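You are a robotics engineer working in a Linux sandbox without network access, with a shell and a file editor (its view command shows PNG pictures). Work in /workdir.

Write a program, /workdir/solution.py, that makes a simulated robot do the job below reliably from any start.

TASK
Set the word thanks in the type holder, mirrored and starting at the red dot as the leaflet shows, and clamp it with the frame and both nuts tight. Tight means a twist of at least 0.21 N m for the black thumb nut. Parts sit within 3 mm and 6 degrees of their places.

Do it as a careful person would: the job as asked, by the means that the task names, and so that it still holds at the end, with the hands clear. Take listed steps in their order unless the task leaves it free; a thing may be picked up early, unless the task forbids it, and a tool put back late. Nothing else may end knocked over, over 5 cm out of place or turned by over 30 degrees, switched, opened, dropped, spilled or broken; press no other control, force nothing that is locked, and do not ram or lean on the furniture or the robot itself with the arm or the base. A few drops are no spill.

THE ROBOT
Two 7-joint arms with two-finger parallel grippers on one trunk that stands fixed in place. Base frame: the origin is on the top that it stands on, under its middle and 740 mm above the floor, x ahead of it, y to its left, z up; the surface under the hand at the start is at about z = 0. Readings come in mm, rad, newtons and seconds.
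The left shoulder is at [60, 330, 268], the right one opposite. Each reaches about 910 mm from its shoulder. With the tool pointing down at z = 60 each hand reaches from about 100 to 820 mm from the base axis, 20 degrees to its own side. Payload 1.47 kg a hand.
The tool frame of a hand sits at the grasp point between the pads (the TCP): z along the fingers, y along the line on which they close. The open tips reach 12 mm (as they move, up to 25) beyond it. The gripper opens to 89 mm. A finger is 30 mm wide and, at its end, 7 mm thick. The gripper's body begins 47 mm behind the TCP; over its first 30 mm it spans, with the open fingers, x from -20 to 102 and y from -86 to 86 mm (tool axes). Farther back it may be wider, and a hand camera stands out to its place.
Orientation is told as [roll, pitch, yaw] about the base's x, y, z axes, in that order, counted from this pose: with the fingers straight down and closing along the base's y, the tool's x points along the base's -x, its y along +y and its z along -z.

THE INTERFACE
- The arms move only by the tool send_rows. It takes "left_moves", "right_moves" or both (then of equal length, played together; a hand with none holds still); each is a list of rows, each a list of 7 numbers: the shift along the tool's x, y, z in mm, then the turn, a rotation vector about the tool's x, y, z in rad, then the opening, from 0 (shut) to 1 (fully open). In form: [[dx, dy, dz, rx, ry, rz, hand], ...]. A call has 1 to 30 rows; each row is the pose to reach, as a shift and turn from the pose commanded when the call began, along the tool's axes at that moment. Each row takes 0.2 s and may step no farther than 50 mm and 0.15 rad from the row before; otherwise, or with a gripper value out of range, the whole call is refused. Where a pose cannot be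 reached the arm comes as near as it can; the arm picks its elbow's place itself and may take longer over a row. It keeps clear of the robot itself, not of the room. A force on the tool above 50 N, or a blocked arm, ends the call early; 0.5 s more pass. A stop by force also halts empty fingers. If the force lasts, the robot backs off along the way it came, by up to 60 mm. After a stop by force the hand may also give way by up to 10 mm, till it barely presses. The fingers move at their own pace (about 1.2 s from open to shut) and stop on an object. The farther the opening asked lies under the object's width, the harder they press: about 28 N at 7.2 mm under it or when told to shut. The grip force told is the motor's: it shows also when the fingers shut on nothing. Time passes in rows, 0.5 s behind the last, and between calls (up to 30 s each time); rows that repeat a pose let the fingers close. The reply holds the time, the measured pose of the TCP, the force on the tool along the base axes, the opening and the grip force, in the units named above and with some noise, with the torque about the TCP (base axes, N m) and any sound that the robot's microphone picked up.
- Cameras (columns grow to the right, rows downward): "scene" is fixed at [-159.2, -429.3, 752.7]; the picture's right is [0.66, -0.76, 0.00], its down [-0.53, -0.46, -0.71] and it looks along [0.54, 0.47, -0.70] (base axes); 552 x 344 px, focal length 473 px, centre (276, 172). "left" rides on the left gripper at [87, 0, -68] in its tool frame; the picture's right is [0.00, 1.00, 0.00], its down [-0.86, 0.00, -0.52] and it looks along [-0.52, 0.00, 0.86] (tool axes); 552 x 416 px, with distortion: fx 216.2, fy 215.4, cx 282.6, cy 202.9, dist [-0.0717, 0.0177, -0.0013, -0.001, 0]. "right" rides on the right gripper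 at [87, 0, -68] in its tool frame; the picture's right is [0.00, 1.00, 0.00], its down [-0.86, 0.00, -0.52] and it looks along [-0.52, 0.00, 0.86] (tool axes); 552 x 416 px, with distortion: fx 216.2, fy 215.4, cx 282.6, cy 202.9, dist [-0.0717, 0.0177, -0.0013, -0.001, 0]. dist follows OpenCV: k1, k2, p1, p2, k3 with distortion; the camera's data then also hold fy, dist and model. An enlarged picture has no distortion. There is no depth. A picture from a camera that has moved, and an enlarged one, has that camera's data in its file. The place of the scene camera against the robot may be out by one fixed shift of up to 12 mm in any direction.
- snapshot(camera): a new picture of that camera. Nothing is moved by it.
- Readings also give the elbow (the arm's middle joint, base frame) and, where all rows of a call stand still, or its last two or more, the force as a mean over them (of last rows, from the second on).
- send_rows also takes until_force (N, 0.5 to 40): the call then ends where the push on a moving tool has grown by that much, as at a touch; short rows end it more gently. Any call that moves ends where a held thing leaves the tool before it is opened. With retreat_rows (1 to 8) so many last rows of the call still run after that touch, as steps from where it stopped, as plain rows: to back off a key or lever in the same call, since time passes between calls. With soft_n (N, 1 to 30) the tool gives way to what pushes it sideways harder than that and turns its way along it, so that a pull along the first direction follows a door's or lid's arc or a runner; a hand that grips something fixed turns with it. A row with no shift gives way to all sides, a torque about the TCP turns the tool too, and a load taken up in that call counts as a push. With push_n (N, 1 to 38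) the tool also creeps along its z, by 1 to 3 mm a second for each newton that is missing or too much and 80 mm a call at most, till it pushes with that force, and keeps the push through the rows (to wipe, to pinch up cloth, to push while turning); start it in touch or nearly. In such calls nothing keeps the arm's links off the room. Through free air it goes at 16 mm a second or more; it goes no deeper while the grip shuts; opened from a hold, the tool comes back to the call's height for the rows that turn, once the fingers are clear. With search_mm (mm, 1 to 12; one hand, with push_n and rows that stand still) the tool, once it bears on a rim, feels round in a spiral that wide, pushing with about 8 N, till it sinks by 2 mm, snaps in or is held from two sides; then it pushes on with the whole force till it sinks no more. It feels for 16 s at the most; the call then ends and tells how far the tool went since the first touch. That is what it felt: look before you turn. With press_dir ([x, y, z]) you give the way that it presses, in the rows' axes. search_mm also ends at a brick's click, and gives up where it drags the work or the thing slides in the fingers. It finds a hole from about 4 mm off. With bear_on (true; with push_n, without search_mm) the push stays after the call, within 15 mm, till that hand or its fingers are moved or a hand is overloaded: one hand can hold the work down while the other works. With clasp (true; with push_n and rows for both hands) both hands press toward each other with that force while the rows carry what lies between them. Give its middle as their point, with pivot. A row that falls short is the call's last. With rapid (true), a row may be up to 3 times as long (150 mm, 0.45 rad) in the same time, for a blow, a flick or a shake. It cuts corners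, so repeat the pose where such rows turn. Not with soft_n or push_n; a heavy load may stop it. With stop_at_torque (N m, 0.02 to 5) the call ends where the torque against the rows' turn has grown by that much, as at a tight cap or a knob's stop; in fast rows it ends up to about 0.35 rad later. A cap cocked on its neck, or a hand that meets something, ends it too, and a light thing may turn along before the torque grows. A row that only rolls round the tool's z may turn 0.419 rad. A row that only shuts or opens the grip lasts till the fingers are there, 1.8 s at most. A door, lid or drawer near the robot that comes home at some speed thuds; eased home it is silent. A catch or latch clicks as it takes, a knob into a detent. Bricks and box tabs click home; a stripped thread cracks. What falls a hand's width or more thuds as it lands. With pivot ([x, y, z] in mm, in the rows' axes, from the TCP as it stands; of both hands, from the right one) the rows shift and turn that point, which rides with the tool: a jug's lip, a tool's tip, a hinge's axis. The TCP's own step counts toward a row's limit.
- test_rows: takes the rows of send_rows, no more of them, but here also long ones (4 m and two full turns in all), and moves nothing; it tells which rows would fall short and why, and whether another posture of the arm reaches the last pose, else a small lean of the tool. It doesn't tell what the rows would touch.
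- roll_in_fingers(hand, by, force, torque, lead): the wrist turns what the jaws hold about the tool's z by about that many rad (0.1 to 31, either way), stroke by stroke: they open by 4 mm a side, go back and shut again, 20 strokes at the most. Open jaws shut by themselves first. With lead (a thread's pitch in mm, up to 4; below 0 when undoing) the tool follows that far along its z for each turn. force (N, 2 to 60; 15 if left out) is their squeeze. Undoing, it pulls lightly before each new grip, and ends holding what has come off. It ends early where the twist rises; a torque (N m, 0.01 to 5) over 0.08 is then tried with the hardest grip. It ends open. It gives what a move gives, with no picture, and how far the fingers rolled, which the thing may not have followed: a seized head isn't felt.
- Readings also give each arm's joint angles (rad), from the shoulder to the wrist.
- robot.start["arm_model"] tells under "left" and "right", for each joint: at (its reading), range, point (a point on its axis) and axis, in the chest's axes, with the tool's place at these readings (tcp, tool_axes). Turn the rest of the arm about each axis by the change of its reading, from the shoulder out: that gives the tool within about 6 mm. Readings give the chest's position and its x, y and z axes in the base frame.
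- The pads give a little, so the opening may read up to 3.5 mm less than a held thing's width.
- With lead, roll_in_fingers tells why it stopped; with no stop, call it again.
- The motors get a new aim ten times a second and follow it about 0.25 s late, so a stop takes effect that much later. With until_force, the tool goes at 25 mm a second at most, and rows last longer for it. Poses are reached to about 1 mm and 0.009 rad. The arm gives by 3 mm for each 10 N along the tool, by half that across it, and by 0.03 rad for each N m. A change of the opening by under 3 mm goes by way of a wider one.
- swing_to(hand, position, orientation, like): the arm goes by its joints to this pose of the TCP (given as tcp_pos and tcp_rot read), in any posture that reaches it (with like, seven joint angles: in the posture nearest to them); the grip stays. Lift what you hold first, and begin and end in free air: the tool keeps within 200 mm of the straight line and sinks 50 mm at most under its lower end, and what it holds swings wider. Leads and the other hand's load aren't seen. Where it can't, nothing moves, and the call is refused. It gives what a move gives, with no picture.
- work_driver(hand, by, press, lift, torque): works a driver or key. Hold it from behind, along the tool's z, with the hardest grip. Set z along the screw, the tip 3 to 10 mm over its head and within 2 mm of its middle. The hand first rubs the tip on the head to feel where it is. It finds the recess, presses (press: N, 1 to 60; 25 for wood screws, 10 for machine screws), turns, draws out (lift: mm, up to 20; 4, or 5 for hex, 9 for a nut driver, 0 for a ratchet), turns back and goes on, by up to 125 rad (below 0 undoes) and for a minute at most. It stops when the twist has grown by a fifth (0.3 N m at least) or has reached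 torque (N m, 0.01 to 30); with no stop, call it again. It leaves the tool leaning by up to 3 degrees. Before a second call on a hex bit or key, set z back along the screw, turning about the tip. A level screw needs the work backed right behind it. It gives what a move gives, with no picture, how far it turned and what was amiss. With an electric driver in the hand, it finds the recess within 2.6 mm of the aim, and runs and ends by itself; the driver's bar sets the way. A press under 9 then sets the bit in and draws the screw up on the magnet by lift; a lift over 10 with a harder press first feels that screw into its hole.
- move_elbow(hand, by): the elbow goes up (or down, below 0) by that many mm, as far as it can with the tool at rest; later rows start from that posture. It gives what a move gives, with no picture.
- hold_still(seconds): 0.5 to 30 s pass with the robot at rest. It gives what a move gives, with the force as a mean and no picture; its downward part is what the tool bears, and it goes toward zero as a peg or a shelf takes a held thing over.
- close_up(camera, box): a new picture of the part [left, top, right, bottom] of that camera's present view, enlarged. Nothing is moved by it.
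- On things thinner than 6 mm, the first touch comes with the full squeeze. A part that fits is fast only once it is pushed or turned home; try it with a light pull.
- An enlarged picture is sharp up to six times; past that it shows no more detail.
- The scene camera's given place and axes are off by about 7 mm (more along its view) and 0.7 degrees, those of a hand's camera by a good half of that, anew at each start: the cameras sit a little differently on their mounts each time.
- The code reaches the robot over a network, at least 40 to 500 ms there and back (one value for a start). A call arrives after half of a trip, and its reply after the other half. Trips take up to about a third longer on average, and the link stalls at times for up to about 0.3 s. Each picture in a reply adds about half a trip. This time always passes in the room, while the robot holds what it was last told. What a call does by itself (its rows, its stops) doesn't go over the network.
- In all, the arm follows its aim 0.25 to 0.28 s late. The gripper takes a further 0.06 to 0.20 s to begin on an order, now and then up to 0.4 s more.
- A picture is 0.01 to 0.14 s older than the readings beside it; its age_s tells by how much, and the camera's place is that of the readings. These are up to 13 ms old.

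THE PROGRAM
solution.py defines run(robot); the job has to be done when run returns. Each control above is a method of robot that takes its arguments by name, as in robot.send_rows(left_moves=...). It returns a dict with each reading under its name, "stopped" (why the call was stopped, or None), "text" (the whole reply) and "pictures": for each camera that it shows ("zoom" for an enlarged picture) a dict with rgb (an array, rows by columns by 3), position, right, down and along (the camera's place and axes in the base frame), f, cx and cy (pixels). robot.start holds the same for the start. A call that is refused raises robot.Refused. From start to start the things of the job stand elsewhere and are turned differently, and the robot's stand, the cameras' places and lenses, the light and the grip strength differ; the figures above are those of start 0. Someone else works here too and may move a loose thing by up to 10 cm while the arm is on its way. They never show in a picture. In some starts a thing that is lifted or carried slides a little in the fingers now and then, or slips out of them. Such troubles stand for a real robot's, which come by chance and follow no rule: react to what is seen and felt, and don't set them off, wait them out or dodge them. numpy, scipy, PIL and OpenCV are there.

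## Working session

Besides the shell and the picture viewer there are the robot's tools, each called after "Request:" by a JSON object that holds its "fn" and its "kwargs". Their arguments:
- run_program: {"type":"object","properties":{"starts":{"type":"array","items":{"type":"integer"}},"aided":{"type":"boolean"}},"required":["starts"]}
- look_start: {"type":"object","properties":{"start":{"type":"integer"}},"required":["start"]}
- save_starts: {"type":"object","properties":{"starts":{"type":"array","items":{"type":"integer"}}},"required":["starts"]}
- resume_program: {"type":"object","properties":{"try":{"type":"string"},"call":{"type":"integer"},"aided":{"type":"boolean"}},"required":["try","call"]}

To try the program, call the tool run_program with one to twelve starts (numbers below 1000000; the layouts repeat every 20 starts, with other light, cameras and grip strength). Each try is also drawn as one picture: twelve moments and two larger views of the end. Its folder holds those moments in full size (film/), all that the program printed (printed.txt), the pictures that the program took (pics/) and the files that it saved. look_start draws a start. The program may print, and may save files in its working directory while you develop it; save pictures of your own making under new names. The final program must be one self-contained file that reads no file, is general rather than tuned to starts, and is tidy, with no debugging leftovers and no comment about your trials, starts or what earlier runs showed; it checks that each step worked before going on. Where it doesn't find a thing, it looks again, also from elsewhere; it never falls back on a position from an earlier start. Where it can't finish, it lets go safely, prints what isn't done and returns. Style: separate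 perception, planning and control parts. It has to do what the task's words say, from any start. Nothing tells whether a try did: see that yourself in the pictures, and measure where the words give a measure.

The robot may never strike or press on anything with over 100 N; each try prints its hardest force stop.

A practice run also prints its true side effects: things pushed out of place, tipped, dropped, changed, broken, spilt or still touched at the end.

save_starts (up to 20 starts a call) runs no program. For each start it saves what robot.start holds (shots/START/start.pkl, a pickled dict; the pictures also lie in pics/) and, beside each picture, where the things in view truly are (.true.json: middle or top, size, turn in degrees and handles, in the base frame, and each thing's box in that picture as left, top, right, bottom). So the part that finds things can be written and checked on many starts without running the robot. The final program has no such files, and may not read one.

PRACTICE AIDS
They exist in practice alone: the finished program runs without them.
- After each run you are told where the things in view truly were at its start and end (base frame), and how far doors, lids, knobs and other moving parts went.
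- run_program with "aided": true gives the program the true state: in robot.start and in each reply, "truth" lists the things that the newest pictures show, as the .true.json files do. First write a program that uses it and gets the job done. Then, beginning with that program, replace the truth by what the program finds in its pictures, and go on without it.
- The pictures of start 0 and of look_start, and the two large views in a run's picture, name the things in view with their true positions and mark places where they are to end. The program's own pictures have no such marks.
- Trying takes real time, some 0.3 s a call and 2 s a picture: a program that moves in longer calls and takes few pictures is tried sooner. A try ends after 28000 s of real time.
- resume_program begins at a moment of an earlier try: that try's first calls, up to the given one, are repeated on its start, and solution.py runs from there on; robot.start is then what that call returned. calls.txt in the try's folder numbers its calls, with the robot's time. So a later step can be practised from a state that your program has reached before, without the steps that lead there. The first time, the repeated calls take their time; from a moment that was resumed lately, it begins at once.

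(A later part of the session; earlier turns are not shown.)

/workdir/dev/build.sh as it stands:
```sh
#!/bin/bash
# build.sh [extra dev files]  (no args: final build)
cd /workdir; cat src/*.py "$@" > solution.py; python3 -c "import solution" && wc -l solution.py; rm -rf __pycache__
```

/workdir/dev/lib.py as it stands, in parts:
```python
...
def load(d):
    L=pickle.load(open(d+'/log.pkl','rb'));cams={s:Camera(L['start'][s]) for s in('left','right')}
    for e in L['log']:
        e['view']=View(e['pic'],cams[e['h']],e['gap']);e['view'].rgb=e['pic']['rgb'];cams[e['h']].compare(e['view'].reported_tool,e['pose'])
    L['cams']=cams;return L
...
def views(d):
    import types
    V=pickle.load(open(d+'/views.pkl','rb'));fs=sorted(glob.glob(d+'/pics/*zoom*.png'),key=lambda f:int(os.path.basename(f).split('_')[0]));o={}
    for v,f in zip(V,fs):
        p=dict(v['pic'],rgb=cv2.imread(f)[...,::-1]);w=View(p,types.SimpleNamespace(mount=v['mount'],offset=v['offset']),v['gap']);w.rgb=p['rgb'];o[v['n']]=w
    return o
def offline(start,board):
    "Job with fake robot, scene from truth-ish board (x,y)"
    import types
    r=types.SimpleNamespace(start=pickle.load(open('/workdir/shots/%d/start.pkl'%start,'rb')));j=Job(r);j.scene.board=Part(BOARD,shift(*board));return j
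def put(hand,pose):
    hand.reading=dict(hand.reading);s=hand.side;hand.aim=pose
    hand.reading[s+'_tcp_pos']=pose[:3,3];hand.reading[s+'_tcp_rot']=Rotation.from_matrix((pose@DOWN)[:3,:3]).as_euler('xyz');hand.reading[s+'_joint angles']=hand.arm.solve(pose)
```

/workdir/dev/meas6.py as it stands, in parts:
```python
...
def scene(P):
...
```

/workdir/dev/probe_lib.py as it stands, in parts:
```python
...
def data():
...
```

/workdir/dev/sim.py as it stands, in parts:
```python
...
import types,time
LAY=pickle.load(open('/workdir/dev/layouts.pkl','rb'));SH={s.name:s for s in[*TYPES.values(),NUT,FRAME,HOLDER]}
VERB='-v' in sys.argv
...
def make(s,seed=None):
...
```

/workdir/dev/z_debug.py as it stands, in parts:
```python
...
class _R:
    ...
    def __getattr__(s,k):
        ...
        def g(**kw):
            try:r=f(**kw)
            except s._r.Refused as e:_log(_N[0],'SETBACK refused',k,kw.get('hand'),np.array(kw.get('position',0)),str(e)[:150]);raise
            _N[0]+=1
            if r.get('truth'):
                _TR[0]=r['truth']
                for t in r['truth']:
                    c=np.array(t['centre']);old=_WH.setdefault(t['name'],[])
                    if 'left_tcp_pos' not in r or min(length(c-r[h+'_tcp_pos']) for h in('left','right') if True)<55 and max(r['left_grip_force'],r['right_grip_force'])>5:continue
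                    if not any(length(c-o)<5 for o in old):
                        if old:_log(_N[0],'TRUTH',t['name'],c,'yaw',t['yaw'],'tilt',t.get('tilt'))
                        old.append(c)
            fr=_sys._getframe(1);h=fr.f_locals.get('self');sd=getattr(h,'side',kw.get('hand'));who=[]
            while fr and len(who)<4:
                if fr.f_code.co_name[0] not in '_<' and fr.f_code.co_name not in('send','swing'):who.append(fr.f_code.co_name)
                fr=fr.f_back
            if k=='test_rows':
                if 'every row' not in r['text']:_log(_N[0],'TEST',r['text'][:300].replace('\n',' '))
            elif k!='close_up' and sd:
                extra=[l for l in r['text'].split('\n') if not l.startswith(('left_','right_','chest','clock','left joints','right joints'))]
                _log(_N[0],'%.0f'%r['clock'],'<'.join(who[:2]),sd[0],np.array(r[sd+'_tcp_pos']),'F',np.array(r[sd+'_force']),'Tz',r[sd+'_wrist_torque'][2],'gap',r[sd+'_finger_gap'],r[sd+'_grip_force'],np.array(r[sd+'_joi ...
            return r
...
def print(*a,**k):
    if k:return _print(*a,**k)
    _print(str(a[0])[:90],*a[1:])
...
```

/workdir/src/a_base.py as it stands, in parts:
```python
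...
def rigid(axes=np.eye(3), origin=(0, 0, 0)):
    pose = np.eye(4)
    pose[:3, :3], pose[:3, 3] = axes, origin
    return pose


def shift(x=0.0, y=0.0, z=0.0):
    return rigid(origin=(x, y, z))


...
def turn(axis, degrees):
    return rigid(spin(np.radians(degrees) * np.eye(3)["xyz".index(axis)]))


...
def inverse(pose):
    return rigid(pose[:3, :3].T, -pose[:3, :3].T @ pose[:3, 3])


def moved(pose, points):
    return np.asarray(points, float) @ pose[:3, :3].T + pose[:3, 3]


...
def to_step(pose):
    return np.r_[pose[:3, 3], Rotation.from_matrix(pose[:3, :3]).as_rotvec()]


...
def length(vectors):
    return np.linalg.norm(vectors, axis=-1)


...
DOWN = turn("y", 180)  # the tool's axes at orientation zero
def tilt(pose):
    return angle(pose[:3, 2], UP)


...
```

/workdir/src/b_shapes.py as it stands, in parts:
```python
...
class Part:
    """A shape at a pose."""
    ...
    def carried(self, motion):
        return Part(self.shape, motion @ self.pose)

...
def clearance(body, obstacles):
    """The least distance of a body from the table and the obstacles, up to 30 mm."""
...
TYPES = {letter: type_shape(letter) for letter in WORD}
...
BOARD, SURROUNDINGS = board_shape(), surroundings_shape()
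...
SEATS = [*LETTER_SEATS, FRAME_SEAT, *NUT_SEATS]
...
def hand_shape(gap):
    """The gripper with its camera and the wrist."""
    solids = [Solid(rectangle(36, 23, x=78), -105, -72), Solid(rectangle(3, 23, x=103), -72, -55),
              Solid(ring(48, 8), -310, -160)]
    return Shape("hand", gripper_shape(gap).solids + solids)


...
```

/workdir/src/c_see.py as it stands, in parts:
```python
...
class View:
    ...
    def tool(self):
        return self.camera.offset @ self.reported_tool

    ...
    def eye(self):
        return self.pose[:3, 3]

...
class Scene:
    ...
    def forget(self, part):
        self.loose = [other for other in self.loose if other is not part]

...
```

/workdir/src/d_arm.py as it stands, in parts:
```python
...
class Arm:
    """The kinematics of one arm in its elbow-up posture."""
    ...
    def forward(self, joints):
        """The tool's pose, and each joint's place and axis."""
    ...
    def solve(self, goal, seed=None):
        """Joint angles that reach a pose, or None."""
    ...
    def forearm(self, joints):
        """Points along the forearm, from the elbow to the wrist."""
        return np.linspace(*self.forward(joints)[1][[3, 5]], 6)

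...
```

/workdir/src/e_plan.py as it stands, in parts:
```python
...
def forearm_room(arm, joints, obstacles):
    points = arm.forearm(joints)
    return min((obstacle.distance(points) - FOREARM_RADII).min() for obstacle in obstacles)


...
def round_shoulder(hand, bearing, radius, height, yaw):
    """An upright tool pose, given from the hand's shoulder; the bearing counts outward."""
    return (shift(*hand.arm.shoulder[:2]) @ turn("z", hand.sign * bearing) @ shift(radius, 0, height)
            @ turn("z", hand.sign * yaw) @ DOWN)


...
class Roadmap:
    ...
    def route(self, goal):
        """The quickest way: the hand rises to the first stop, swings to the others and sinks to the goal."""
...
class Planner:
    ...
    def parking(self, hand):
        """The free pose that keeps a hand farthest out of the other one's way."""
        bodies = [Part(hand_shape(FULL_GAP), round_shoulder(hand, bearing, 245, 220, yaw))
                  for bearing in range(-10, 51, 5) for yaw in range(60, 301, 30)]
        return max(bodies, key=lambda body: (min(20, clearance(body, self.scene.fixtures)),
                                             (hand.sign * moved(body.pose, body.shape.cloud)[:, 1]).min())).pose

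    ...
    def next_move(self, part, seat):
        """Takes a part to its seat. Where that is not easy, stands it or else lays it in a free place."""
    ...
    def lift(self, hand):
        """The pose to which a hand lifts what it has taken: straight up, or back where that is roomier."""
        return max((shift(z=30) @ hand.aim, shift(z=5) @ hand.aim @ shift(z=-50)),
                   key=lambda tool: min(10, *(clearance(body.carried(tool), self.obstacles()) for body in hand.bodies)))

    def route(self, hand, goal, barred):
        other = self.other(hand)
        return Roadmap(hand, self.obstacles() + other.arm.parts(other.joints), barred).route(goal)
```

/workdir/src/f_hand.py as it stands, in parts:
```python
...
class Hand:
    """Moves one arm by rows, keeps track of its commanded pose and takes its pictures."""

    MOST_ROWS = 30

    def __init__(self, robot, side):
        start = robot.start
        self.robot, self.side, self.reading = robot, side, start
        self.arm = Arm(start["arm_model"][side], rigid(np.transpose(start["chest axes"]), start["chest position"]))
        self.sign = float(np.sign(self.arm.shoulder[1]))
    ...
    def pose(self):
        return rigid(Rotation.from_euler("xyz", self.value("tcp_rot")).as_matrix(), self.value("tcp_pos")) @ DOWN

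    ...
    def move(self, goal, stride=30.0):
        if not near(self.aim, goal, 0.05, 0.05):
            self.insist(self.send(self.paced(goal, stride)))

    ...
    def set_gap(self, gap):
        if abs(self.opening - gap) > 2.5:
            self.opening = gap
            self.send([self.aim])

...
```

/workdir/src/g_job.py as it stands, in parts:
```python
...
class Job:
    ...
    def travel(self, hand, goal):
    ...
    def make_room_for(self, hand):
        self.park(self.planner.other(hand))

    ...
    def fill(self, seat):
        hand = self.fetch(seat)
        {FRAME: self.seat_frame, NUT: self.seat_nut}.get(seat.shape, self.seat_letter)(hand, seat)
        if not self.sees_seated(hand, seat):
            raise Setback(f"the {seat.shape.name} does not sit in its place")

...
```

View /workdir/runs/021_start26/film.png

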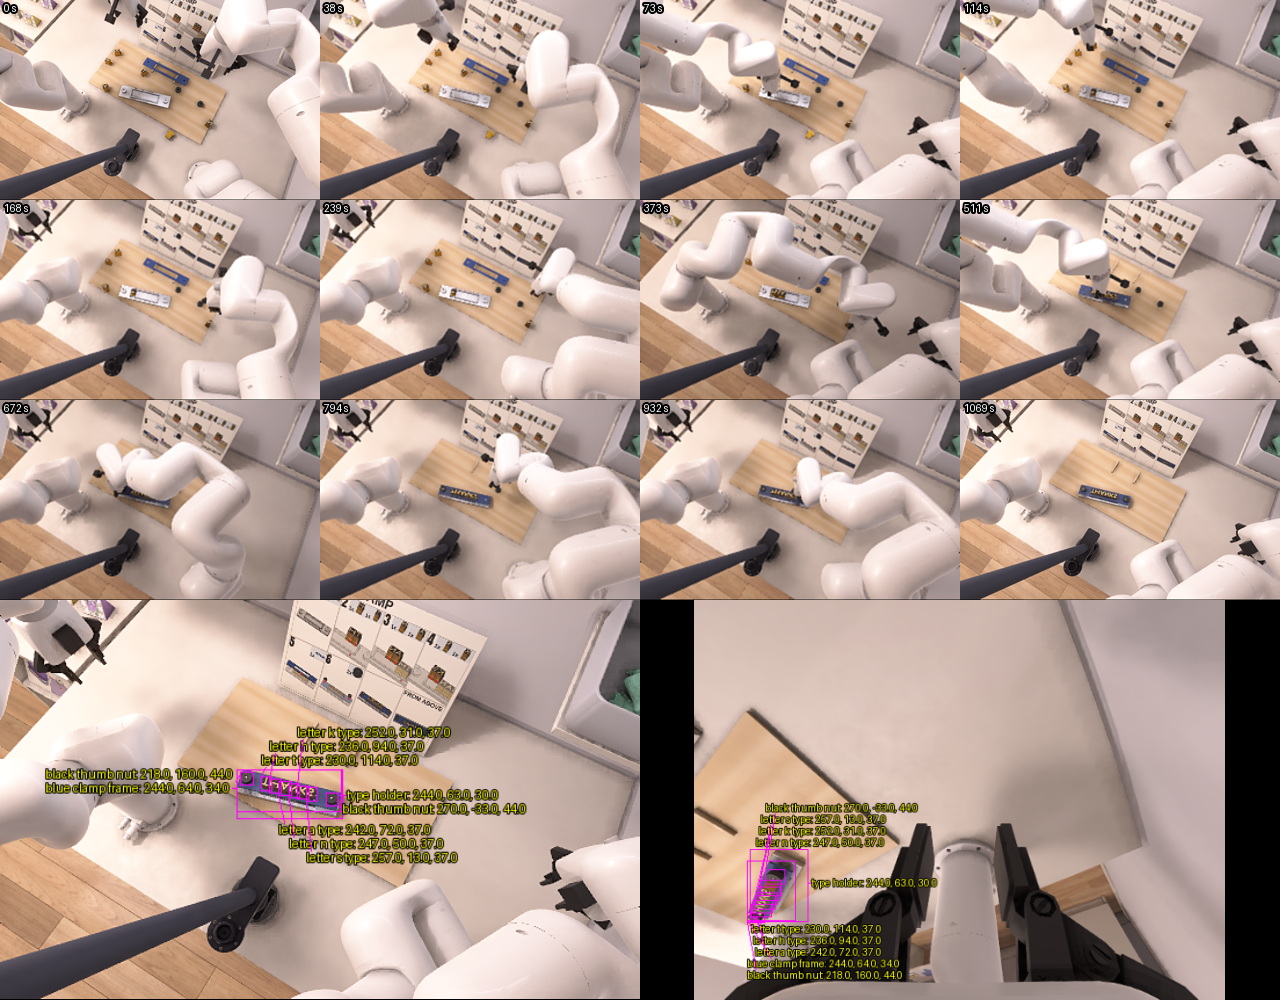

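```bash
cd /workdir/dev; ls ../shots ../runs/021_start26/pics | head -40 | tr '\n' ' '; cat > t.py <<'E'
from lib import *
LAY=pickle.load(open('/workdir/dev/layouts.pkl','rb'));ims=[]
for s in range(20):
    st=pickle.load(open('/workdir/shots/%d/start.pkl'%s,'rb'));p=st['pictures']['scene']
    im=np.ascontiguousarray(p['rgb']).copy();R=np.array([p['right'],p['down'],p['along']])
    def px(P):
        l=(P-p['position'])@R.T;return l[:,:2]/l[:,2:]*p['f']+(p['cx'],p['cy'])
    for so in [SURROUNDINGS.solids[k] for k in(0,4,6)]:
        c=moved(LAY[s]['board'],so.corners);u=px(c)
        for a,b in[(0,1),(1,2),(2,3),(3,0),(4,5),(5,6),(6,7),(7,4),(0,4),(1,5),(2,6),(3,7)]:cv2.line(im,tuple(np.int32(u[a])),tuple(np.int32(u[b])),(255,0,0))
    cv2.putText(im,'%d %s'%(s,LAY[s]['board'][:2,3]),(4,16),0,0.55,(0,0,255),2);ims.append(im)
cv2.imwrite('m.png',np.vstack([np.hstack([ims[k] for k in r]) for r in[(6,3,10),(13,15,17),(18,19,1)]])[...,::-1])
E
python3 t.py
```

```text
../runs/021_start26/pics: 000_left.json 000_left.png 000_right.json 000_right.png 000_scene.json 000_scene.png 009_zoom.json 009_zoom.png 013_zoom.json 013_zoom.png 018_zoom.json 018_zoom.png 021_zoom.json 021_zoom.png 026_zoom.json 026_zoom.png 029_zoom.json 029_zoom.png 030_zoom.json 030_zoom.png 031_zoom.json 031_zoom.png 032_zoom.json 032_zoom.png 033_zoom.json 033_zoom.png 034_zoom.json 034_zoom.png 035_zoom.json 035_zoom.png 037_zoom.json 037_zoom.png 038_zoom.json 038_zoom.png 039_zoom.json 039_zoom.png 040_zoom.json 040_zoom.png 041_zoom.json 
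```

View /workdir/dev/m.png

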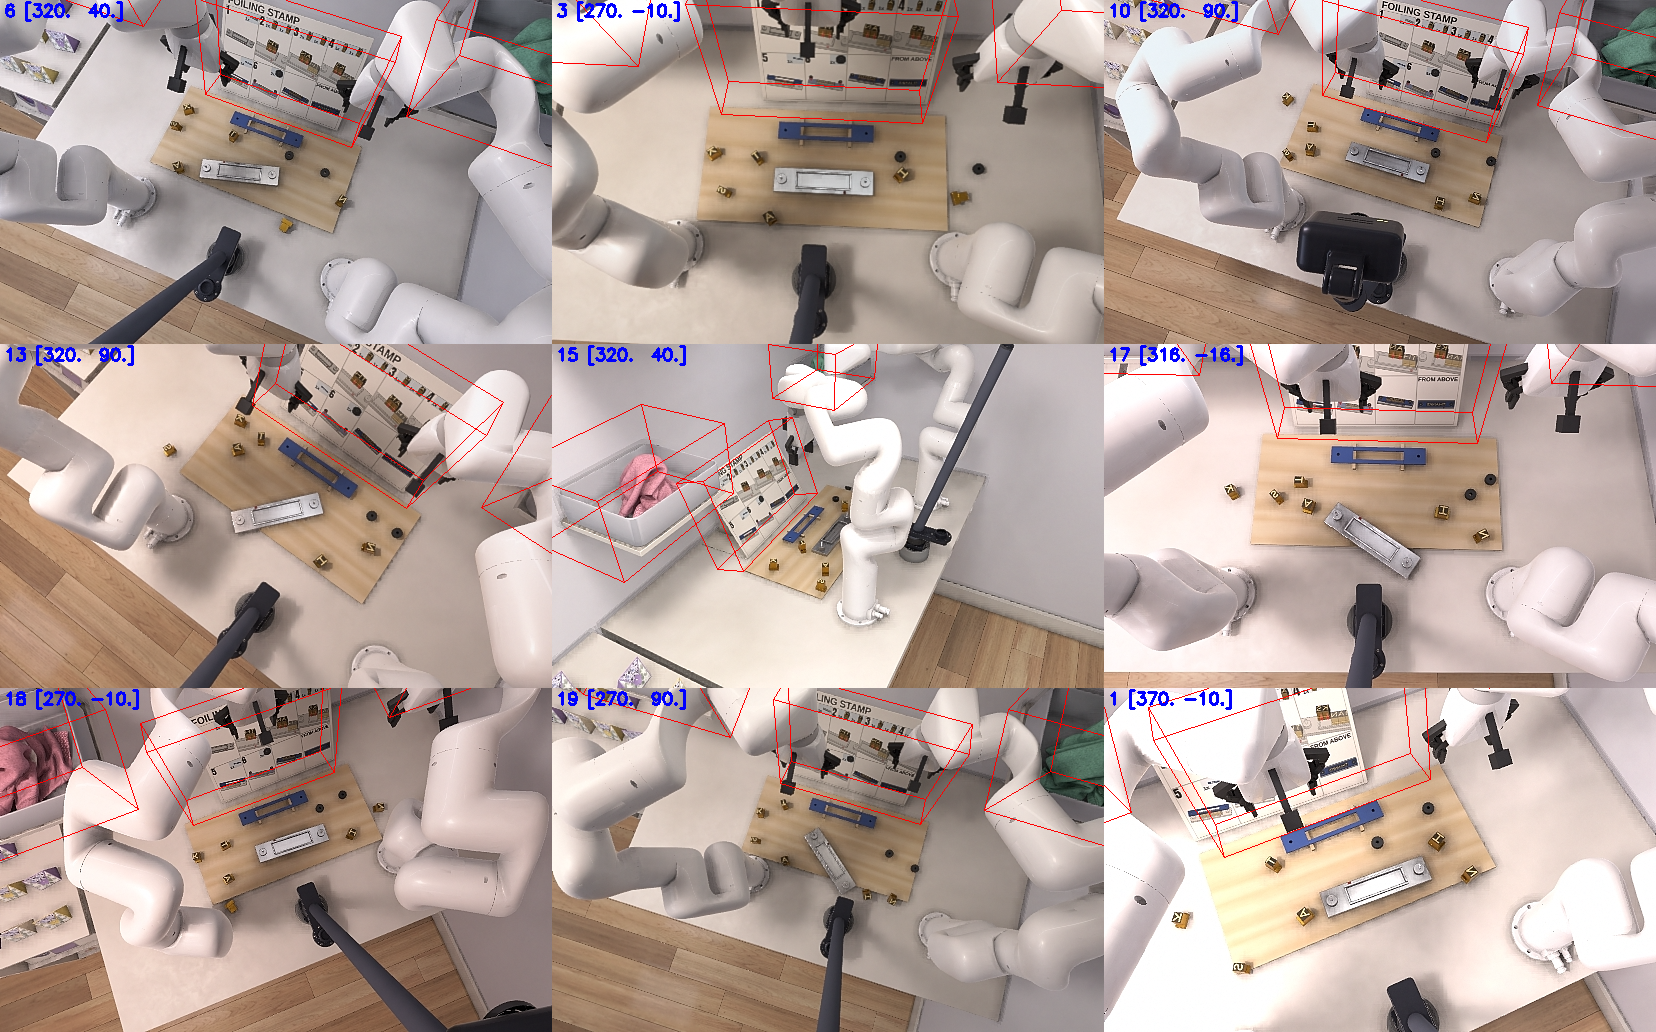

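```bash
cd /workdir/dev; cat ../runs/021_start26/pics/000_scene.json; cat > t.py <<'E'
from lib import *
import json
p=json.load(open('/workdir/runs/021_start26/pics/000_scene.json'))
im=cv2.resize(cv2.imread('/workdir/runs/021_start26/film/11_1069s.png'),None,fx=2,fy=2,interpolation=cv2.INTER_CUBIC);k=1280/552
R=np.array([p['right'],p['down'],p['along']])
def px(P):
    l=(P-p['position'])@R.T;return (l[:,:2]/l[:,2:]*p['f']+(p['cx'],p['cy']))*k
for so in [SURROUNDINGS.solids[k] for k in(0,1,2,4,6)]+BOARD.solids:
    c=moved(shift(320,40),so.corners);u=px(c)
    for a,b in[(0,1),(1,2),(2,3),(3,0),(4,5),(5,6),(6,7),(7,4),(0,4),(1,5),(2,6),(3,7)][:4 if c[:,2].max()>800 else 12]:cv2.line(im,tuple(np.int32(u[a])),tuple(np.int32(u[b])),(0,0,255))
u=px(np.array([(340,-372,396),(272,-304,374),(337,-265,277)]))
for a in u:cv2.circle(im,tuple(np.int32(a)),5,(255,0,0),-1)
cv2.imwrite('m.png',im)
E
python3 t.py
```

```text
{"position": [-23.9, -171.0, 916.2], "right": [0.4995, -0.8663, 0.0], "down": [-0.8143, -0.4696, -0.3411], "along": [0.2955, 0.1704, -0.94], "f": 349.3, "cx": 276.0, "cy": 172.0, "age_s": 0.084}
```

View /workdir/dev/m.png

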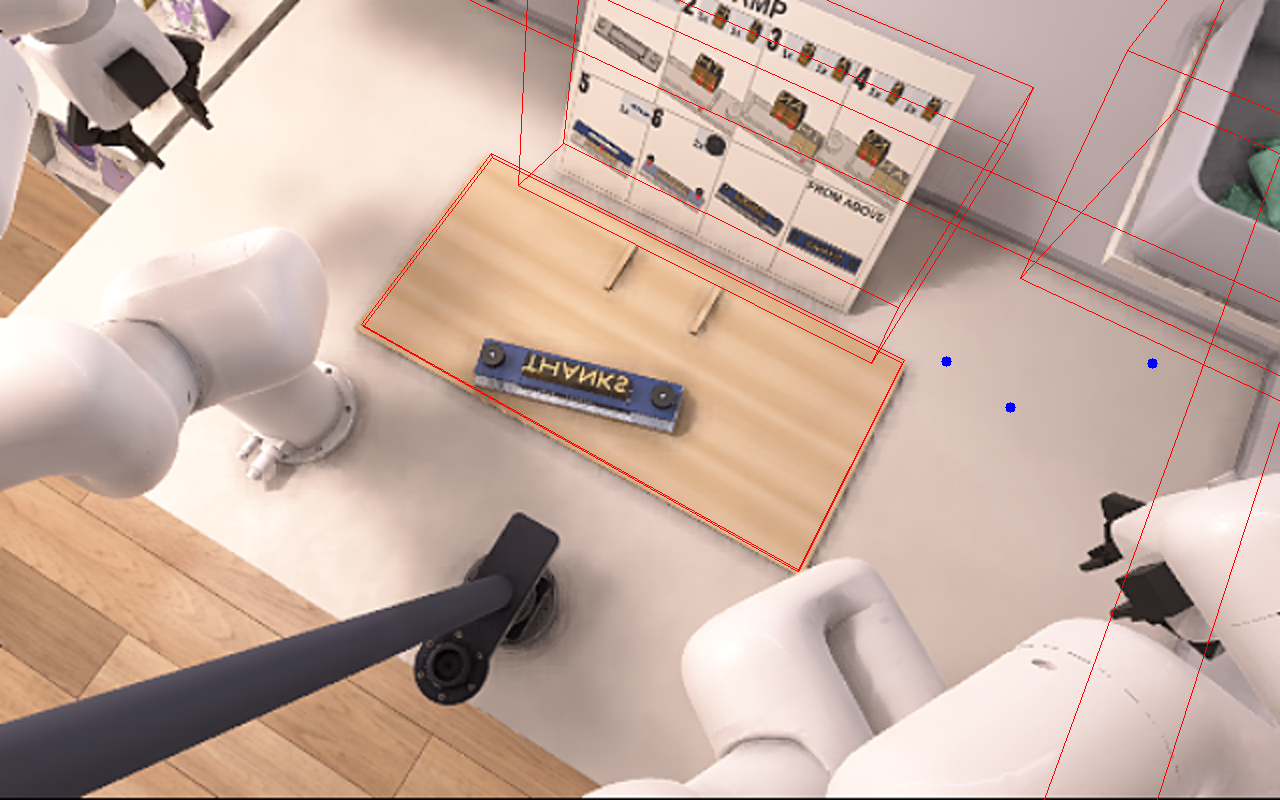

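```bash
cd /workdir/dev; cat > t.py <<'E'
from lib import *
j=offline(6,(320,40));h=j.hands[1]
V=views('/workdir/runs/021_start26')
T=V[124].tool;G=shift(413.1,-218.9,0)
S=Part(SURROUNDINGS,j.scene.board.pose)
for y0 in(90,180,270):
  q0=h.arm.solve(round_shoulder(h,-25,240,220,y0))
  if q0 is None or abs(q0[6])>.2:continue
  for yaw in range(0,360,30):
   for dz in(0,10,50,100,170):
    q1=h.arm.solve(shift(z=dz)@G@turn('z',yaw)@inverse(G)@T)
    if q1 is None:continue
    Q=np.linspace(q0,q1,41);d=[length(h.arm.forward(q)[0][:3,3]-(337.4,-159.1,162.9))+100*abs(q[6]-.9)+100*abs(q[3]-2.6) for q in Q];k=np.argmin(d)
    if d[k]<45:
        print(yaw,dz,d[k],k,Q[k],q1)
        for q in Q[k::4]:
            Tt,P,A=h.arm.forward(q);print('  ',Tt[:3,3],'j6',P[5],'ax',A[5],'top',moved(Tt,(0,0,-300)),clearance(Part(hand_shape(22),Tt),[S]),forearm_room(h.arm,q,[S]))
E
python3 t.py
```

```text
(no output)
```

```bash
cd /workdir/dev; cat > t.py <<'E'
from lib import *
j=offline(6,(320,40));h=j.hands[1]
V=views('/workdir/runs/021_start26')
T=V[124].tool;G=shift(413.1,-218.9,0);print(T,tilt(T@DOWN))
S=Part(SURROUNDINGS,j.scene.board.pose);R=[]
for y0 in(90,180,270):
  q0=h.arm.solve(round_shoulder(h,-25,240,220,y0))
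  if q0 is None or abs(q0[6])>.2:continue
  for yaw in range(0,360,30):
   for dz in(0,10,50,100,170):
    q1=h.arm.solve(shift(z=dz)@G@turn('z',yaw)@inverse(G)@T)
    if q1 is None:continue
    Q=np.linspace(q0,q1,41);d=[length(h.arm.forward(q)[0][:3,3]-(337.4,-159.1,162.9)) for q in Q];k=np.argmin(d)
    R.append((d[k],yaw,dz,k,Q[k],q1))
for r in sorted(R,key=lambda r:r[0])[:6]:print(r)
E
python3 t.py; grep -n "^11[6-9]\|^12[0-2]" ../runs/021_start26/log.txt | cut -c1-200
```

```text
[[  -0.3    -0.87    0.4   402.95]
 [  -0.53    0.5     0.69 -234.75]
 [  -0.79    0.     -0.61  101.  ]
 [   0.      0.      0.      1.  ]] 52.533470381702806
(np.float64(4.325181235522416), 0, 0, np.int64(24), array([ 0.12, -0.45,  0.  ,  2.8 ,  0.95,  0.98,  0.38]), array([-0.09, -0.19,  0.  ,  2.84,  1.58,  0.8 ,  0.63]))
(np.float64(6.787062798114721), 0, 10, np.int64(24), array([ 0.12, -0.48,  0.  ,  2.81,  0.93,  0.98,  0.41]), array([-0.09, -0.23,  0.  ,  2.85,  1.55,  0.8 ,  0.68]))
(np.float64(24.04838429172703), 0, 50, np.int64(25), array([ 0.1 , -0.57,  0.  ,  2.82,  0.88,  0.98,  0.55]), array([-0.1 , -0.4 ,  0.  ,  2.87,  1.4 ,  0.82,  0.89]))
(np.float64(41.20863324187377), 30, 0, np.int64(23), array([ 0.07, -0.32,  0.  ,  2.62,  0.6 ,  1.17,  0.34]), array([-0.21,  0.08,  0.  ,  2.53,  1.04,  1.12,  0.59]))
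(np.float64(42.16997569580667), 30, 10, np.int64(24), array([ 0.05, -0.31,  0.  ,  2.61,  0.62,  1.18,  0.37]), array([-0.21,  0.05,  0.  ,  2.53,  1.03,  1.13,  0.61]))
(np.float64(48.63061903382822), 30, 50, np.int64(25), array([ 0.02, -0.36,  0.  ,  2.61,  0.61,  1.22,  0.45]), array([-0.22, -0.06,  0.  ,  2.52,  0.98,  1.2 ,  0.72]))
116:116 165 move<travel r [423.7 197.9 109.1] F [-0.1 -0.1 -1.9] Tz 0.0 gap 22.0 27.7  
117:117 168 travel<set_down r [ 277.8 -228.8  220.2] F [-0.2 -0.2 -1.9] Tz 0.0 gap 22.0 28.0 [ 0.   2.7 -0. ] 
118:118 171 travel<set_down r [ 337.4 -159.1  162.9] F [-0.7 -0.2 -2. ] Tz -0.04 gap 22.0 27.7 [0.1 2.6 0.9] the right wrist leant on something, up to 49 N | hardest press of base, trunk or arm so far
119:118 SETBACK the right hand's move ended early (stopped (right hand): the arm was blocked; the commanded pose is now the measured one)
120:119 172 rest<let_go l [217.4 517.9 220.1] F [0.9 0.6 0.6] Tz -0.02 gap 43.0 0.0  hardest press of base, trunk or arm so far: 37 N | stops so far: 1
121:120 173 rest<let_go r [ 337.3 -159.   162.4] F [ 0.4  0.1 -1.5] Tz 0.01 gap 22.0 27.9  hardest press of base, trunk or arm so far: 37 N | stops so far: 1
122:121 176 travel<set_down r [ 403.4 -236.3  110.2] F [ 0.1  0.5 -1.1] Tz 0.04 gap 22.0 27.9 [-0.   2.8  0.7] hardest press of base, trunk or arm so far: 37 N | stops so far: 1
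123:122 177 move<travel r [ 403.2 -235.1  100.8] F [-0.2  0.  -2.1] Tz 0.0 gap 22.0 27.8  hardest press of base, trunk or arm so far: 37 N | stops so far: 1
```

```bash
cd /workdir/dev; cat > t.py <<'E'
from sim import *
j=make(6);sc=j.scene;pl=j.planner
S=pickle.load(open('/workdir/runs/021_start26/seen.pkl','rb'))
Hs=[s for s in S if s['name']=='letter H' and 90<s['n']<112]
print([(s['n'],s['who']) for s in Hs])
sc.loose=[p for p in sc.loose if p.shape not in(TYPES['H'],TYPES['T'])];sc.fill(SEATS[0],SEATS[0].carried(sc.holder.pose))
part=Part(TYPES['H'],Hs[0]['pose']);sc.loose.append(part)
put(j.hands[1],pl.parking(j.hands[1]));put(j.hands[0],shift(410,220,110)@DOWN)
m=pl.next_move(part,SEATS[1]);h=m.hand;print(m.cost,m.goal,m.goal@m.grip.tool)
j.make_room_for(h);tool=part.pose@m.grip.tool;h.set_gap(32);j.travel(h,tool@shift(z=-70));h.move(tool);h.set_gap(22);sc.forget(part);h.load=Part(part.shape,inverse(m.grip.tool));h.move(pl.lift(h))
R=pl.route(h,shift(z=50)@m.goal@m.grip.tool,[])
for p,q in R:print(p[:3,3],q)
SS=Part(SURROUNDINGS,j.scene.board.pose)
for q in np.linspace(R[-2][1],R[-1][1],11):
    Tt,P,A=h.arm.forward(q);print('  ',Tt[:3,3],q[[3,6]],'j6',P[5],'ax',A[5],'top',moved(Tt,(0,0,-300)),clearance(Part(hand_shape(22),Tt),[SS]),forearm_room(h.arm,q,[SS]))
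E
python3 t.py
```

```text
[(96, 'inspect'), (106, 'inspect'), (109, 'sees')]
1.7925660423654672 [[   0.5    -0.87    0.    410.  ]
 [   0.87    0.5     0.   -220.  ]
 [   0.      0.      1.      8.  ]
 [   0.      0.      0.      1.  ]] [[  -0.3    -0.87    0.4   400.17]
 [  -0.53    0.5     0.69 -237.03]
 [  -0.79    0.     -0.61   51.13]
 [   0.      0.      0.      1.  ]]
[423.94 198.   110.  ] [ 0.8   0.61  0.    1.65  0.85  0.88 -1.86]
[ 277.65 -228.45  220.  ] [ 0.44 -0.85  0.    2.74 -0.    1.25 -0.  ]
[ 400.17 -237.03  110.  ] [-0.1  -0.24  0.    2.86  1.54  0.81  0.68]
   [ 277.6  -228.47  219.99] [ 2.74 -0.  ] j6 [ 208.65 -260.61  466.82] ax [-0.42  0.91 -0.  ] top [ 277.6  -228.47  519.99] 30.0 96.72231661838799
   [ 275.68 -209.37  205.72] [2.75 0.07] j6 [ 222.5  -264.48  452.38] ax [-0.31  0.94  0.14] top [ 298.53 -246.6   502.52] 30.0 111.26952612323294
   [ 278.39 -192.29  194.86] [2.76 0.14] j6 [ 235.19 -270.04  437.35] ax [-0.18  0.95  0.27] top [ 316.11 -267.75  482.76] 30.0 124.76095168368045
   [ 286.01 -178.41  186.42] [2.78 0.2 ] j6 [ 246.55 -277.11  421.82] ax [-0.02  0.92  0.38] top [ 329.51 -291.26  460.96] 30.0 125.4505318019738
   [ 298.29 -168.86  179.28] [2.79 0.27] j6 [ 256.41 -285.5   405.88] ax [0.14 0.87 0.47] top [ 338.07 -316.3   437.5 ] 30.0 115.58640456972185
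   [ 314.45 -164.67  172.29] [2.8  0.34] j6 [ 264.65 -295.01  389.64] ax [0.31 0.78 0.54] top [ 341.32 -341.89  412.85] 30.0 107.35039208921336
   [ 333.25 -166.61  164.42] [2.81 0.41] j6 [ 271.15 -305.43  373.19] ax [0.48 0.66 0.58] top [ 339.08 -367.02  387.58] 29.440370515175672 100.84701508301589
   [ 353.09 -175.09  154.78] [2.82 0.48] j6 [ 275.85 -316.52  356.63] ax [0.62 0.51 0.6 ] top [ 331.42 -390.64  362.3 ] 29.375227519664975 96.1511703872055
   [ 372.11 -190.07  142.7 ] [2.83 0.54] j6 [ 278.69 -328.05  340.05] ax [0.74 0.34 0.58] top [ 318.73 -411.75  337.65] 30.0 93.30748486950776
   [ 388.4  -211.05  127.8 ] [2.85 0.61] j6 [ 279.67 -339.79  323.54] ax [0.82 0.14 0.55] top [ 301.67 -429.49  314.25] 30.0 92.3301810326193
   [ 400.12 -237.03  110.01] [2.86 0.68] j6 [ 278.8  -351.51  307.21] ax [ 0.86 -0.06  0.5 ] top [ 281.11 -443.15  292.63] 30.0 93.20344873043732
```

```bash
cd /workdir/dev
cat > t.py <<'E'
from probe_lib import *
D=[d for d in data() if d['why'] in("the arm would meet the robot's body","the arm would meet the other arm") and d['kind']!='trunk']
def sd(P,a,b):
    t=((P-a)@(b-a)/((b-a)@(b-a))).clip(0,1);return length(P-a-np.outer(t,b-a))
C=hand_shape(34).cloud
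R=collections.defaultdict(list)
for d in D:
    own=d['kind']=='own';arm,q=(d['h'].arm,d['q']) if own else (d['o'].arm,d['qo'])
    T,P,A=arm.forward(q);pts=moved(d['p'],C);fa=d['h'].arm.forearm(d['q'])[2:]
    if length(d['p'][:2,3]-P[0][:2])>260 or (not own and length(d['p'][:2,3]-T[:2,3])<200):continue
    dc=sd(pts,P[0]*(1,1,0),P[0]);ds=min(sd(pts,P[0]-71*A[1],P[0]+71*A[1]).min(),sd(fa,P[0]-71*A[1],P[0]+71*A[1]).min()-48)
    R[(d['kind'],d['why'][-9:])].append((dc.min(),ds,*C[dc.argmin()],pts[dc.argmin()][2]))
for k,v in R.items():
    v=np.array(v);print(k,len(v),'col',np.percentile(v[:,0],[5,25,50,75,90,97]),'sh',np.percentile(v[:,1],[5,25,50,75,90,97]))
    if 'body' in k[1]:
        for lo,hi in((-400,-160),(-160,-76),(-76,-45),(-45,40)):
            w=v[(v[:,4]>=lo)&(v[:,4]<hi)]
            for cam in(0,1):
                u=w[(w[:,2]>60)==cam]
                if len(u):print('   ',lo,hi,cam,len(u),np.percentile(u[:,0],[5,50,90,97]),'z',np.percentile(u[:,5],[5,50,95]))
    for rc,rs in((56,65),(70,70),(75,75),(80,75),(80,80)):print('  ',rc,rs,np.mean((v[:,0]<rc)|(v[:,1]<rs)).round(2),end='')
    print()
E
OMP_NUM_THREADS=1 python3 t.py; grep -h "PLAN\|SETBACK" ../runs/021_start38/log.txt | cut -c1-200
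```

```text
('other', "ot's body") 92 col [52.15 58.07 67.26 78.64 80.71 82.65] sh [ 58.8   70.05  77.43  94.44 113.97 127.9 ]
    -160 -76 0 1 [80.09 80.09 80.09 80.09] z [125.03 125.03 125.03]
    -160 -76 1 20 [53.68 60.04 62.73 63.77] z [137.65 169.23 203.17]
    -76 -45 0 1 [72.95 72.95 72.95 72.95] z [137.48 137.48 137.48]
    -76 -45 1 23 [48.61 57.4  69.09 74.78] z [122.78 150.22 170.6 ]
    -45 40 0 47 [64.77 78.35 82.17 83.48] z [ 33.36  79.39 146.55]
   56 65 0.24   70 70 0.57   75 75 0.7   80 75 0.85   80 80 0.87
('other', 'other arm') 915 col [ 60.77  87.42 113.91 126.43 135.64 142.71] sh [45.8  58.61 63.08 70.2  77.81 85.36]
   56 65 0.58   70 70 0.75   75 75 0.87   80 75 0.87   80 80 0.93
('own', "ot's body") 270 col [ 57.09  68.01  73.55  80.48  90.21 141.65] sh [ 37.69  47.36  58.57  74.66 102.24 137.11]
    -400 -160 0 6 [ 55.39 140.43 150.15 151.3 ] z [281.71 288.47 306.52]
    -160 -76 0 108 [ 68.02  77.24 130.2  143.31] z [131.93 206.08 260.59]
    -160 -76 1 34 [ 50.22  59.9   77.31 138.6 ] z [131.5  202.2  250.64]
    -76 -45 0 2 [71.19 74.41 77.28 77.79] z [166.56 177.41 188.27]
    -76 -45 1 12 [ 53.91  60.05  67.93 120.12] z [ 73.37 176.98 245.98]
    -45 40 0 108 [63.73 73.06 83.08 84.38] z [ 47.77 127.59 191.37]
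   56 65 0.62   70 70 0.81   75 75 0.89   80 75 0.93   80 80 0.94
38 PLAN letter T [289.5 183.6  24.5] left cost 0.57 w 22.0 weak 0.00 tooltilt 0 None cpu 1.3
70 PLAN letter H [ 176.3 -216.3   24.9] left cost 0.81 w 22.0 weak 0.00 tooltilt 0 None cpu 0.4
70 SETBACK refused swing_to left [ 181.2 -211.4  118.8] it found no way there; nothing moved
70 SETBACK no free way for the left hand
91 PLAN letter H [ 177.3 -216.7   25.1] left cost 0.85 w 24.0 weak 0.22 tooltilt 0 (array([359.2, 191.2,   8. ]), 0) cpu 6.6
95 SETBACK refused swing_to left [ 177.3 -216.7  110. ] it found no way there; nothing moved
95 SETBACK no free way for the left hand
120 PLAN letter H [ 177.9 -215.7   25.2] right cost 0.90 w 22.0 weak 0.52 tooltilt 30 (array([ 359.8, -188.8,    8. ]), 0) cpu 6.4
146 PLAN letter H [ 360.3 -189.    25.2] right cost 0.38 w 22.0 weak 0.00 tooltilt 0 None cpu 0.7
174 PLAN letter A [182.6 211.4  24.4] right cost 0.76 w 22.0 weak 0.00 tooltilt 0 None cpu 0.3
174 SETBACK refused swing_to right [190.2 212.9 118.2] it found no way there; nothing moved
174 SETBACK no free way for the right hand
195 PLAN letter A [182.9 210.3  24.5] right cost 1.24 w 22.0 weak 0.00 tooltilt 0 None cpu 0.4
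199 SETBACK refused swing_to right [190.5 211.8 118.4] it found no way there; nothing moved
199 SETBACK no free way for the right hand
221 PLAN letter A [182.2 210.4  24.5] left cost 0.99 w 22.0 weak 0.45 tooltilt 30 (array([199.3, 171. ,   8. ]), 0) cpu 5.6
236 SETBACK the left hand's move ended early (stopped in row 1 (left hand): the held thing left the tool; the commanded pose is now the measured one)
258 PLAN letter A [182.8 211.7  24.5] right cost 1.77 w 22.0 weak 0.00 tooltilt 0 None cpu 0.3
263 SETBACK refused swing_to right [190.4 213.2 118.3] it found no way there; nothing moved
263 SETBACK no free way for the right hand
```

```bash
cd /workdir/dev; cat > t.py <<'E'
from probe_lib import *
D=[d for d in data() if d['why'] in("the arm would meet the robot's body","the arm would meet the other arm") and d['kind']!='trunk']
HB=np.array([(0,0,-255,46),(0,0,-205,46),(0,0,-155,48),(0,0,-115,56),(12,0,-70,56),(0,-23,-28,49),(0,23,-28,49),(91,0,-80,33)],float)
def balls(arm,q):
    T,P,A=arm.forward(q)
    def chain(a,b,r,n):return np.c_[np.linspace(a,b,n),np.resize(r,n)]
    base=np.r_[chain(P[0]*(1,1,0),P[0],62,9),chain(P[0]-71*A[1],P[0]+71*A[1],74,5)]
    upper=chain(P[0],P[3],70,6)
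    fore=np.r_[chain(P[3],P[5],[75,55,50,50,50,55],6),np.c_[moved(T,HB[:,:3]),HB[:,3]]]
    return base,upper,fore
R=collections.defaultdict(list)
for d in D:
    b,u,f=balls(d['h'].arm,d['q']);o=np.vstack([b,*balls(d['o'].arm,d['qo'])])
    M=length(f[:,None,:3]-o[:,:3])-f[:,3:]-o[:,3]
    i,k=np.unravel_index(M.argmin(),M.shape)
    if length(d['p'][:2,3])<150:continue
    R[(d['kind'],d['why'][-9:])].append(M.min());R[('ball',int(i),'own' if k<14 else 'base' if k<28 else 'arm')].append(M.min())
for k,v in sorted(R.items(),key=str):print(k,len(v),np.percentile(v,[3,25,50,75,90,97]))
E
OMP_NUM_THREADS=1 python3 t.py
```

```text
('ball', 10, 'base') 7 [-21.14 -14.97 -13.47  -9.12  -5.39  -4.87]
('ball', 11, 'base') 34 [-15.58  -6.44  -1.22   7.76  13.84  18.77]
('ball', 11, 'own') 25 [-17.96  -6.4   -2.02   4.58  11.77  11.98]
('ball', 12, 'base') 34 [-10.25  -5.43   0.8    4.41  10.48  19.07]
('ball', 12, 'own') 47 [-17.88 -10.03  -4.94   3.04   7.36  13.65]
('ball', 13, 'arm') 10 [-41.95 -29.56 -26.72 -14.82 -10.57  -9.82]
('ball', 13, 'base') 253 [-31.38 -24.41 -17.19  -9.02  -3.51   5.24]
('ball', 13, 'own') 22 [-58.58 -27.51 -19.13 -12.45  -6.81  -4.49]
('ball', 3, 'own') 2 [ 65.94  77.2   89.98 102.77 110.44 114.02]
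('ball', 4, 'base') 1 [-15.12 -15.12 -15.12 -15.12 -15.12 -15.12]
('ball', 4, 'own') 184 [-41.17 -30.75 -22.01 -15.28  -8.84  -5.  ]
('ball', 5, 'arm') 1 [-2.84 -2.84 -2.84 -2.84 -2.84 -2.84]
('ball', 5, 'base') 108 [-30.01 -19.76 -10.02  -6.53  -3.27  -1.23]
('ball', 5, 'own') 1 [-66.39 -66.39 -66.39 -66.39 -66.39 -66.39]
('ball', 6, 'arm') 14 [-14.22 -12.66 -10.89  -8.51  -4.64  17.17]
('ball', 6, 'base') 62 [-23.09 -16.56 -12.27  -0.15  12.94  42.02]
('ball', 6, 'own') 4 [-19.87 -15.98 -10.73  -6.17  -4.77  -4.12]
('ball', 7, 'arm') 16 [-16.13 -14.11 -12.18  -9.15  -7.4   -6.68]
('ball', 7, 'base') 338 [-20.21 -14.89 -12.45  -5.84   1.52   7.52]
('ball', 8, 'arm') 13 [-15.8  -13.86 -12.21 -11.17  -9.16  -8.01]
('ball', 8, 'base') 248 [-23.48 -16.89 -13.25  -5.38   0.61   7.57]
('ball', 9, 'arm') 11 [-35.53 -33.13 -29.8  -22.72 -20.8  -11.67]
('ball', 9, 'base') 326 [-23.78 -17.21 -12.8   -7.45  -2.07   6.62]
('ball', 9, 'own') 2 [-31.96 -28.31 -24.17 -20.03 -17.55 -16.39]
('other', "ot's body") 173 [-20.81 -10.14  -5.14  -0.24   7.    17.02]
('other', 'other arm') 1303 [-28.11 -17.75 -13.47  -7.48  -0.99   7.8 ]
('own', "ot's body") 287 [-41.14 -27.93 -17.15  -7.52  -0.6   11.76]
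```

```bash
cd /workdir; cat > dev/x_26.py <<'E'


def run(robot):
    np.set_printoptions(precision=2,suppress=True,linewidth=200)
    import pickle
    st=dict(robot.start)
    arm=Arm(ARM, rigid(np.eye(3),(0,0,268)))
    q0=np.array(st['right_joint angles']);print(q0)
    q1=np.array([-0.1,-0.24,0,2.86,1.54,0.81,0.68]);aim=rigid(Rotation.from_euler("xyz", st["right_tcp_rot"]).as_matrix(), st["right_tcp_pos"]) @ DOWN
    P=[arm.forward(q)[0] for q in np.linspace(q0,q1,21)[1:]]
    for k in range(0,20,2):
        r=robot.send_rows(right_moves=[[*to_step(inverse(aim)@p).tolist(),10/89] for p in P[k:k+2]]);aim=P[k+1]
        print(np.array(r['right_tcp_pos']),np.array(r['right_joint angles']),r['stopped'],'leant' in r['text'])
        if k==10:robot.snapshot(camera='scene')
        if r['stopped']:break
E
python3 - <<'E'
import pickle
s=pickle.load(open('/workdir/shots/6/start.pkl','rb'))
open('/workdir/dev/x_26.py','a').write('\nARM=%r\n'%s['arm_model']['right'])
E
dev/build.sh dev/x_26.py
```

```text
1798 solution.py
```

Request:
{"fn": "resume_program", "kwargs": {"try": "021_start26", "call": 117, "aided": true}}

```text
start 26: the program ran to its end; ended at 178 s after 11 calls; force stops 0; side effects: type h is still touched; picture: runs/023_start26/film.png
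truly, at the start (base frame, mm): type holder middle [244.0, 63.0, 30.0], turned 105.0 degrees; letter t type middle [345.0, 127.0, 25.0], turned -102.0 degrees; letter h type middle [144.0, -124.0, 12.0], turned -9.0 degrees; letter a type middle [189.0, 241.0, 25.0], turned 134.0 degrees; letter n type middle [273.0, -252.0, 25.0], turned 76.0 degrees; letter k type middle [375.0, 299.0, 25.0], turned 38.0 degrees; letter s type middle [308.0, 311.0, 25.0], turned -174.0 degrees; blue clamp frame middle [405.0, 40.0, 21.0], turned -90.0 degrees; black thumb nut middle [350.0, -58.0, 15.0], turned 90.0 degrees; black thumb nut middle [338.0, -179.0, 15.0], turned 148.0 degrees; leaflet middle [585.0, 40.0, 133.0], turned -90.0 degrees; type project board middle [320.0, 40.0, 9.0], turned -90.0 degrees
truly, at the end (base frame, mm): type holder middle [244.0, 63.0, 30.0], turned 105.0 degrees; letter t type middle [231.0, 113.0, 37.0], turned 105.0 degrees; letter h type middle [409.0, -220.0, 84.0], turned 59.0 degrees; letter a type middle [189.0, 241.0, 25.0], turned 134.0 degrees; letter n type middle [273.0, -252.0, 25.0], turned 76.0 degrees; letter k type middle [375.0, 299.0, 25.0], turned 38.0 degrees; letter s type middle [308.0, 311.0, 25.0], turned -174.0 degrees; blue clamp frame middle [405.0, 40.0, 21.0], turned -90.0 degrees; black thumb nut middle [350.0, -58.0, 15.0], turned 90.0 degrees; black thumb nut middle [338.0, -179.0, 15.0], turned 148.0 degrees; type project board middle [320.0, 40.0, 9.0], turned -90.0 degrees; leaflet middle [585.0, 40.0, 133.0], turned -90.0 degrees
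[ 0.43 -0.85  0.01  2.74  0.01  1.25 -0.01]
[ 275.3 -209.3  205.5] [ 0.41 -0.79 -0.02  2.75  0.14  1.2   0.09] None False
[ 278.4 -192.5  194.9] [ 0.4  -0.73 -0.06  2.77  0.26  1.15  0.18] None False
[ 286.4 -178.7  186.4] [ 0.39 -0.67 -0.1   2.78  0.4   1.09  0.26] None False
[ 298.5 -170.   179.4] [ 0.37 -0.62 -0.14  2.8   0.53  1.03  0.35] None False
[ 314.7 -165.5  171.5] [ 0.36 -0.56 -0.18  2.81  0.68  0.96  0.42] None False
[ 333.5 -167.7  164. ] [ 0.35 -0.5  -0.23  2.83  0.83  0.9   0.47] None False
[ 352.7 -175.3  154.7] [ 0.34 -0.45 -0.27  2.84  0.99  0.84  0.54] None False
[ 371.9 -190.6  142.4] [ 0.33 -0.39 -0.31  2.85  1.16  0.79  0.59] None False
[ 388.  -211.4  128.5] [ 0.31 -0.33 -0.34  2.86  1.33  0.74  0.64] None False
[ 399.2 -237.1  110.2] [ 0.29 -0.27 -0.38  2.86  1.51  0.71  0.68] None False
```

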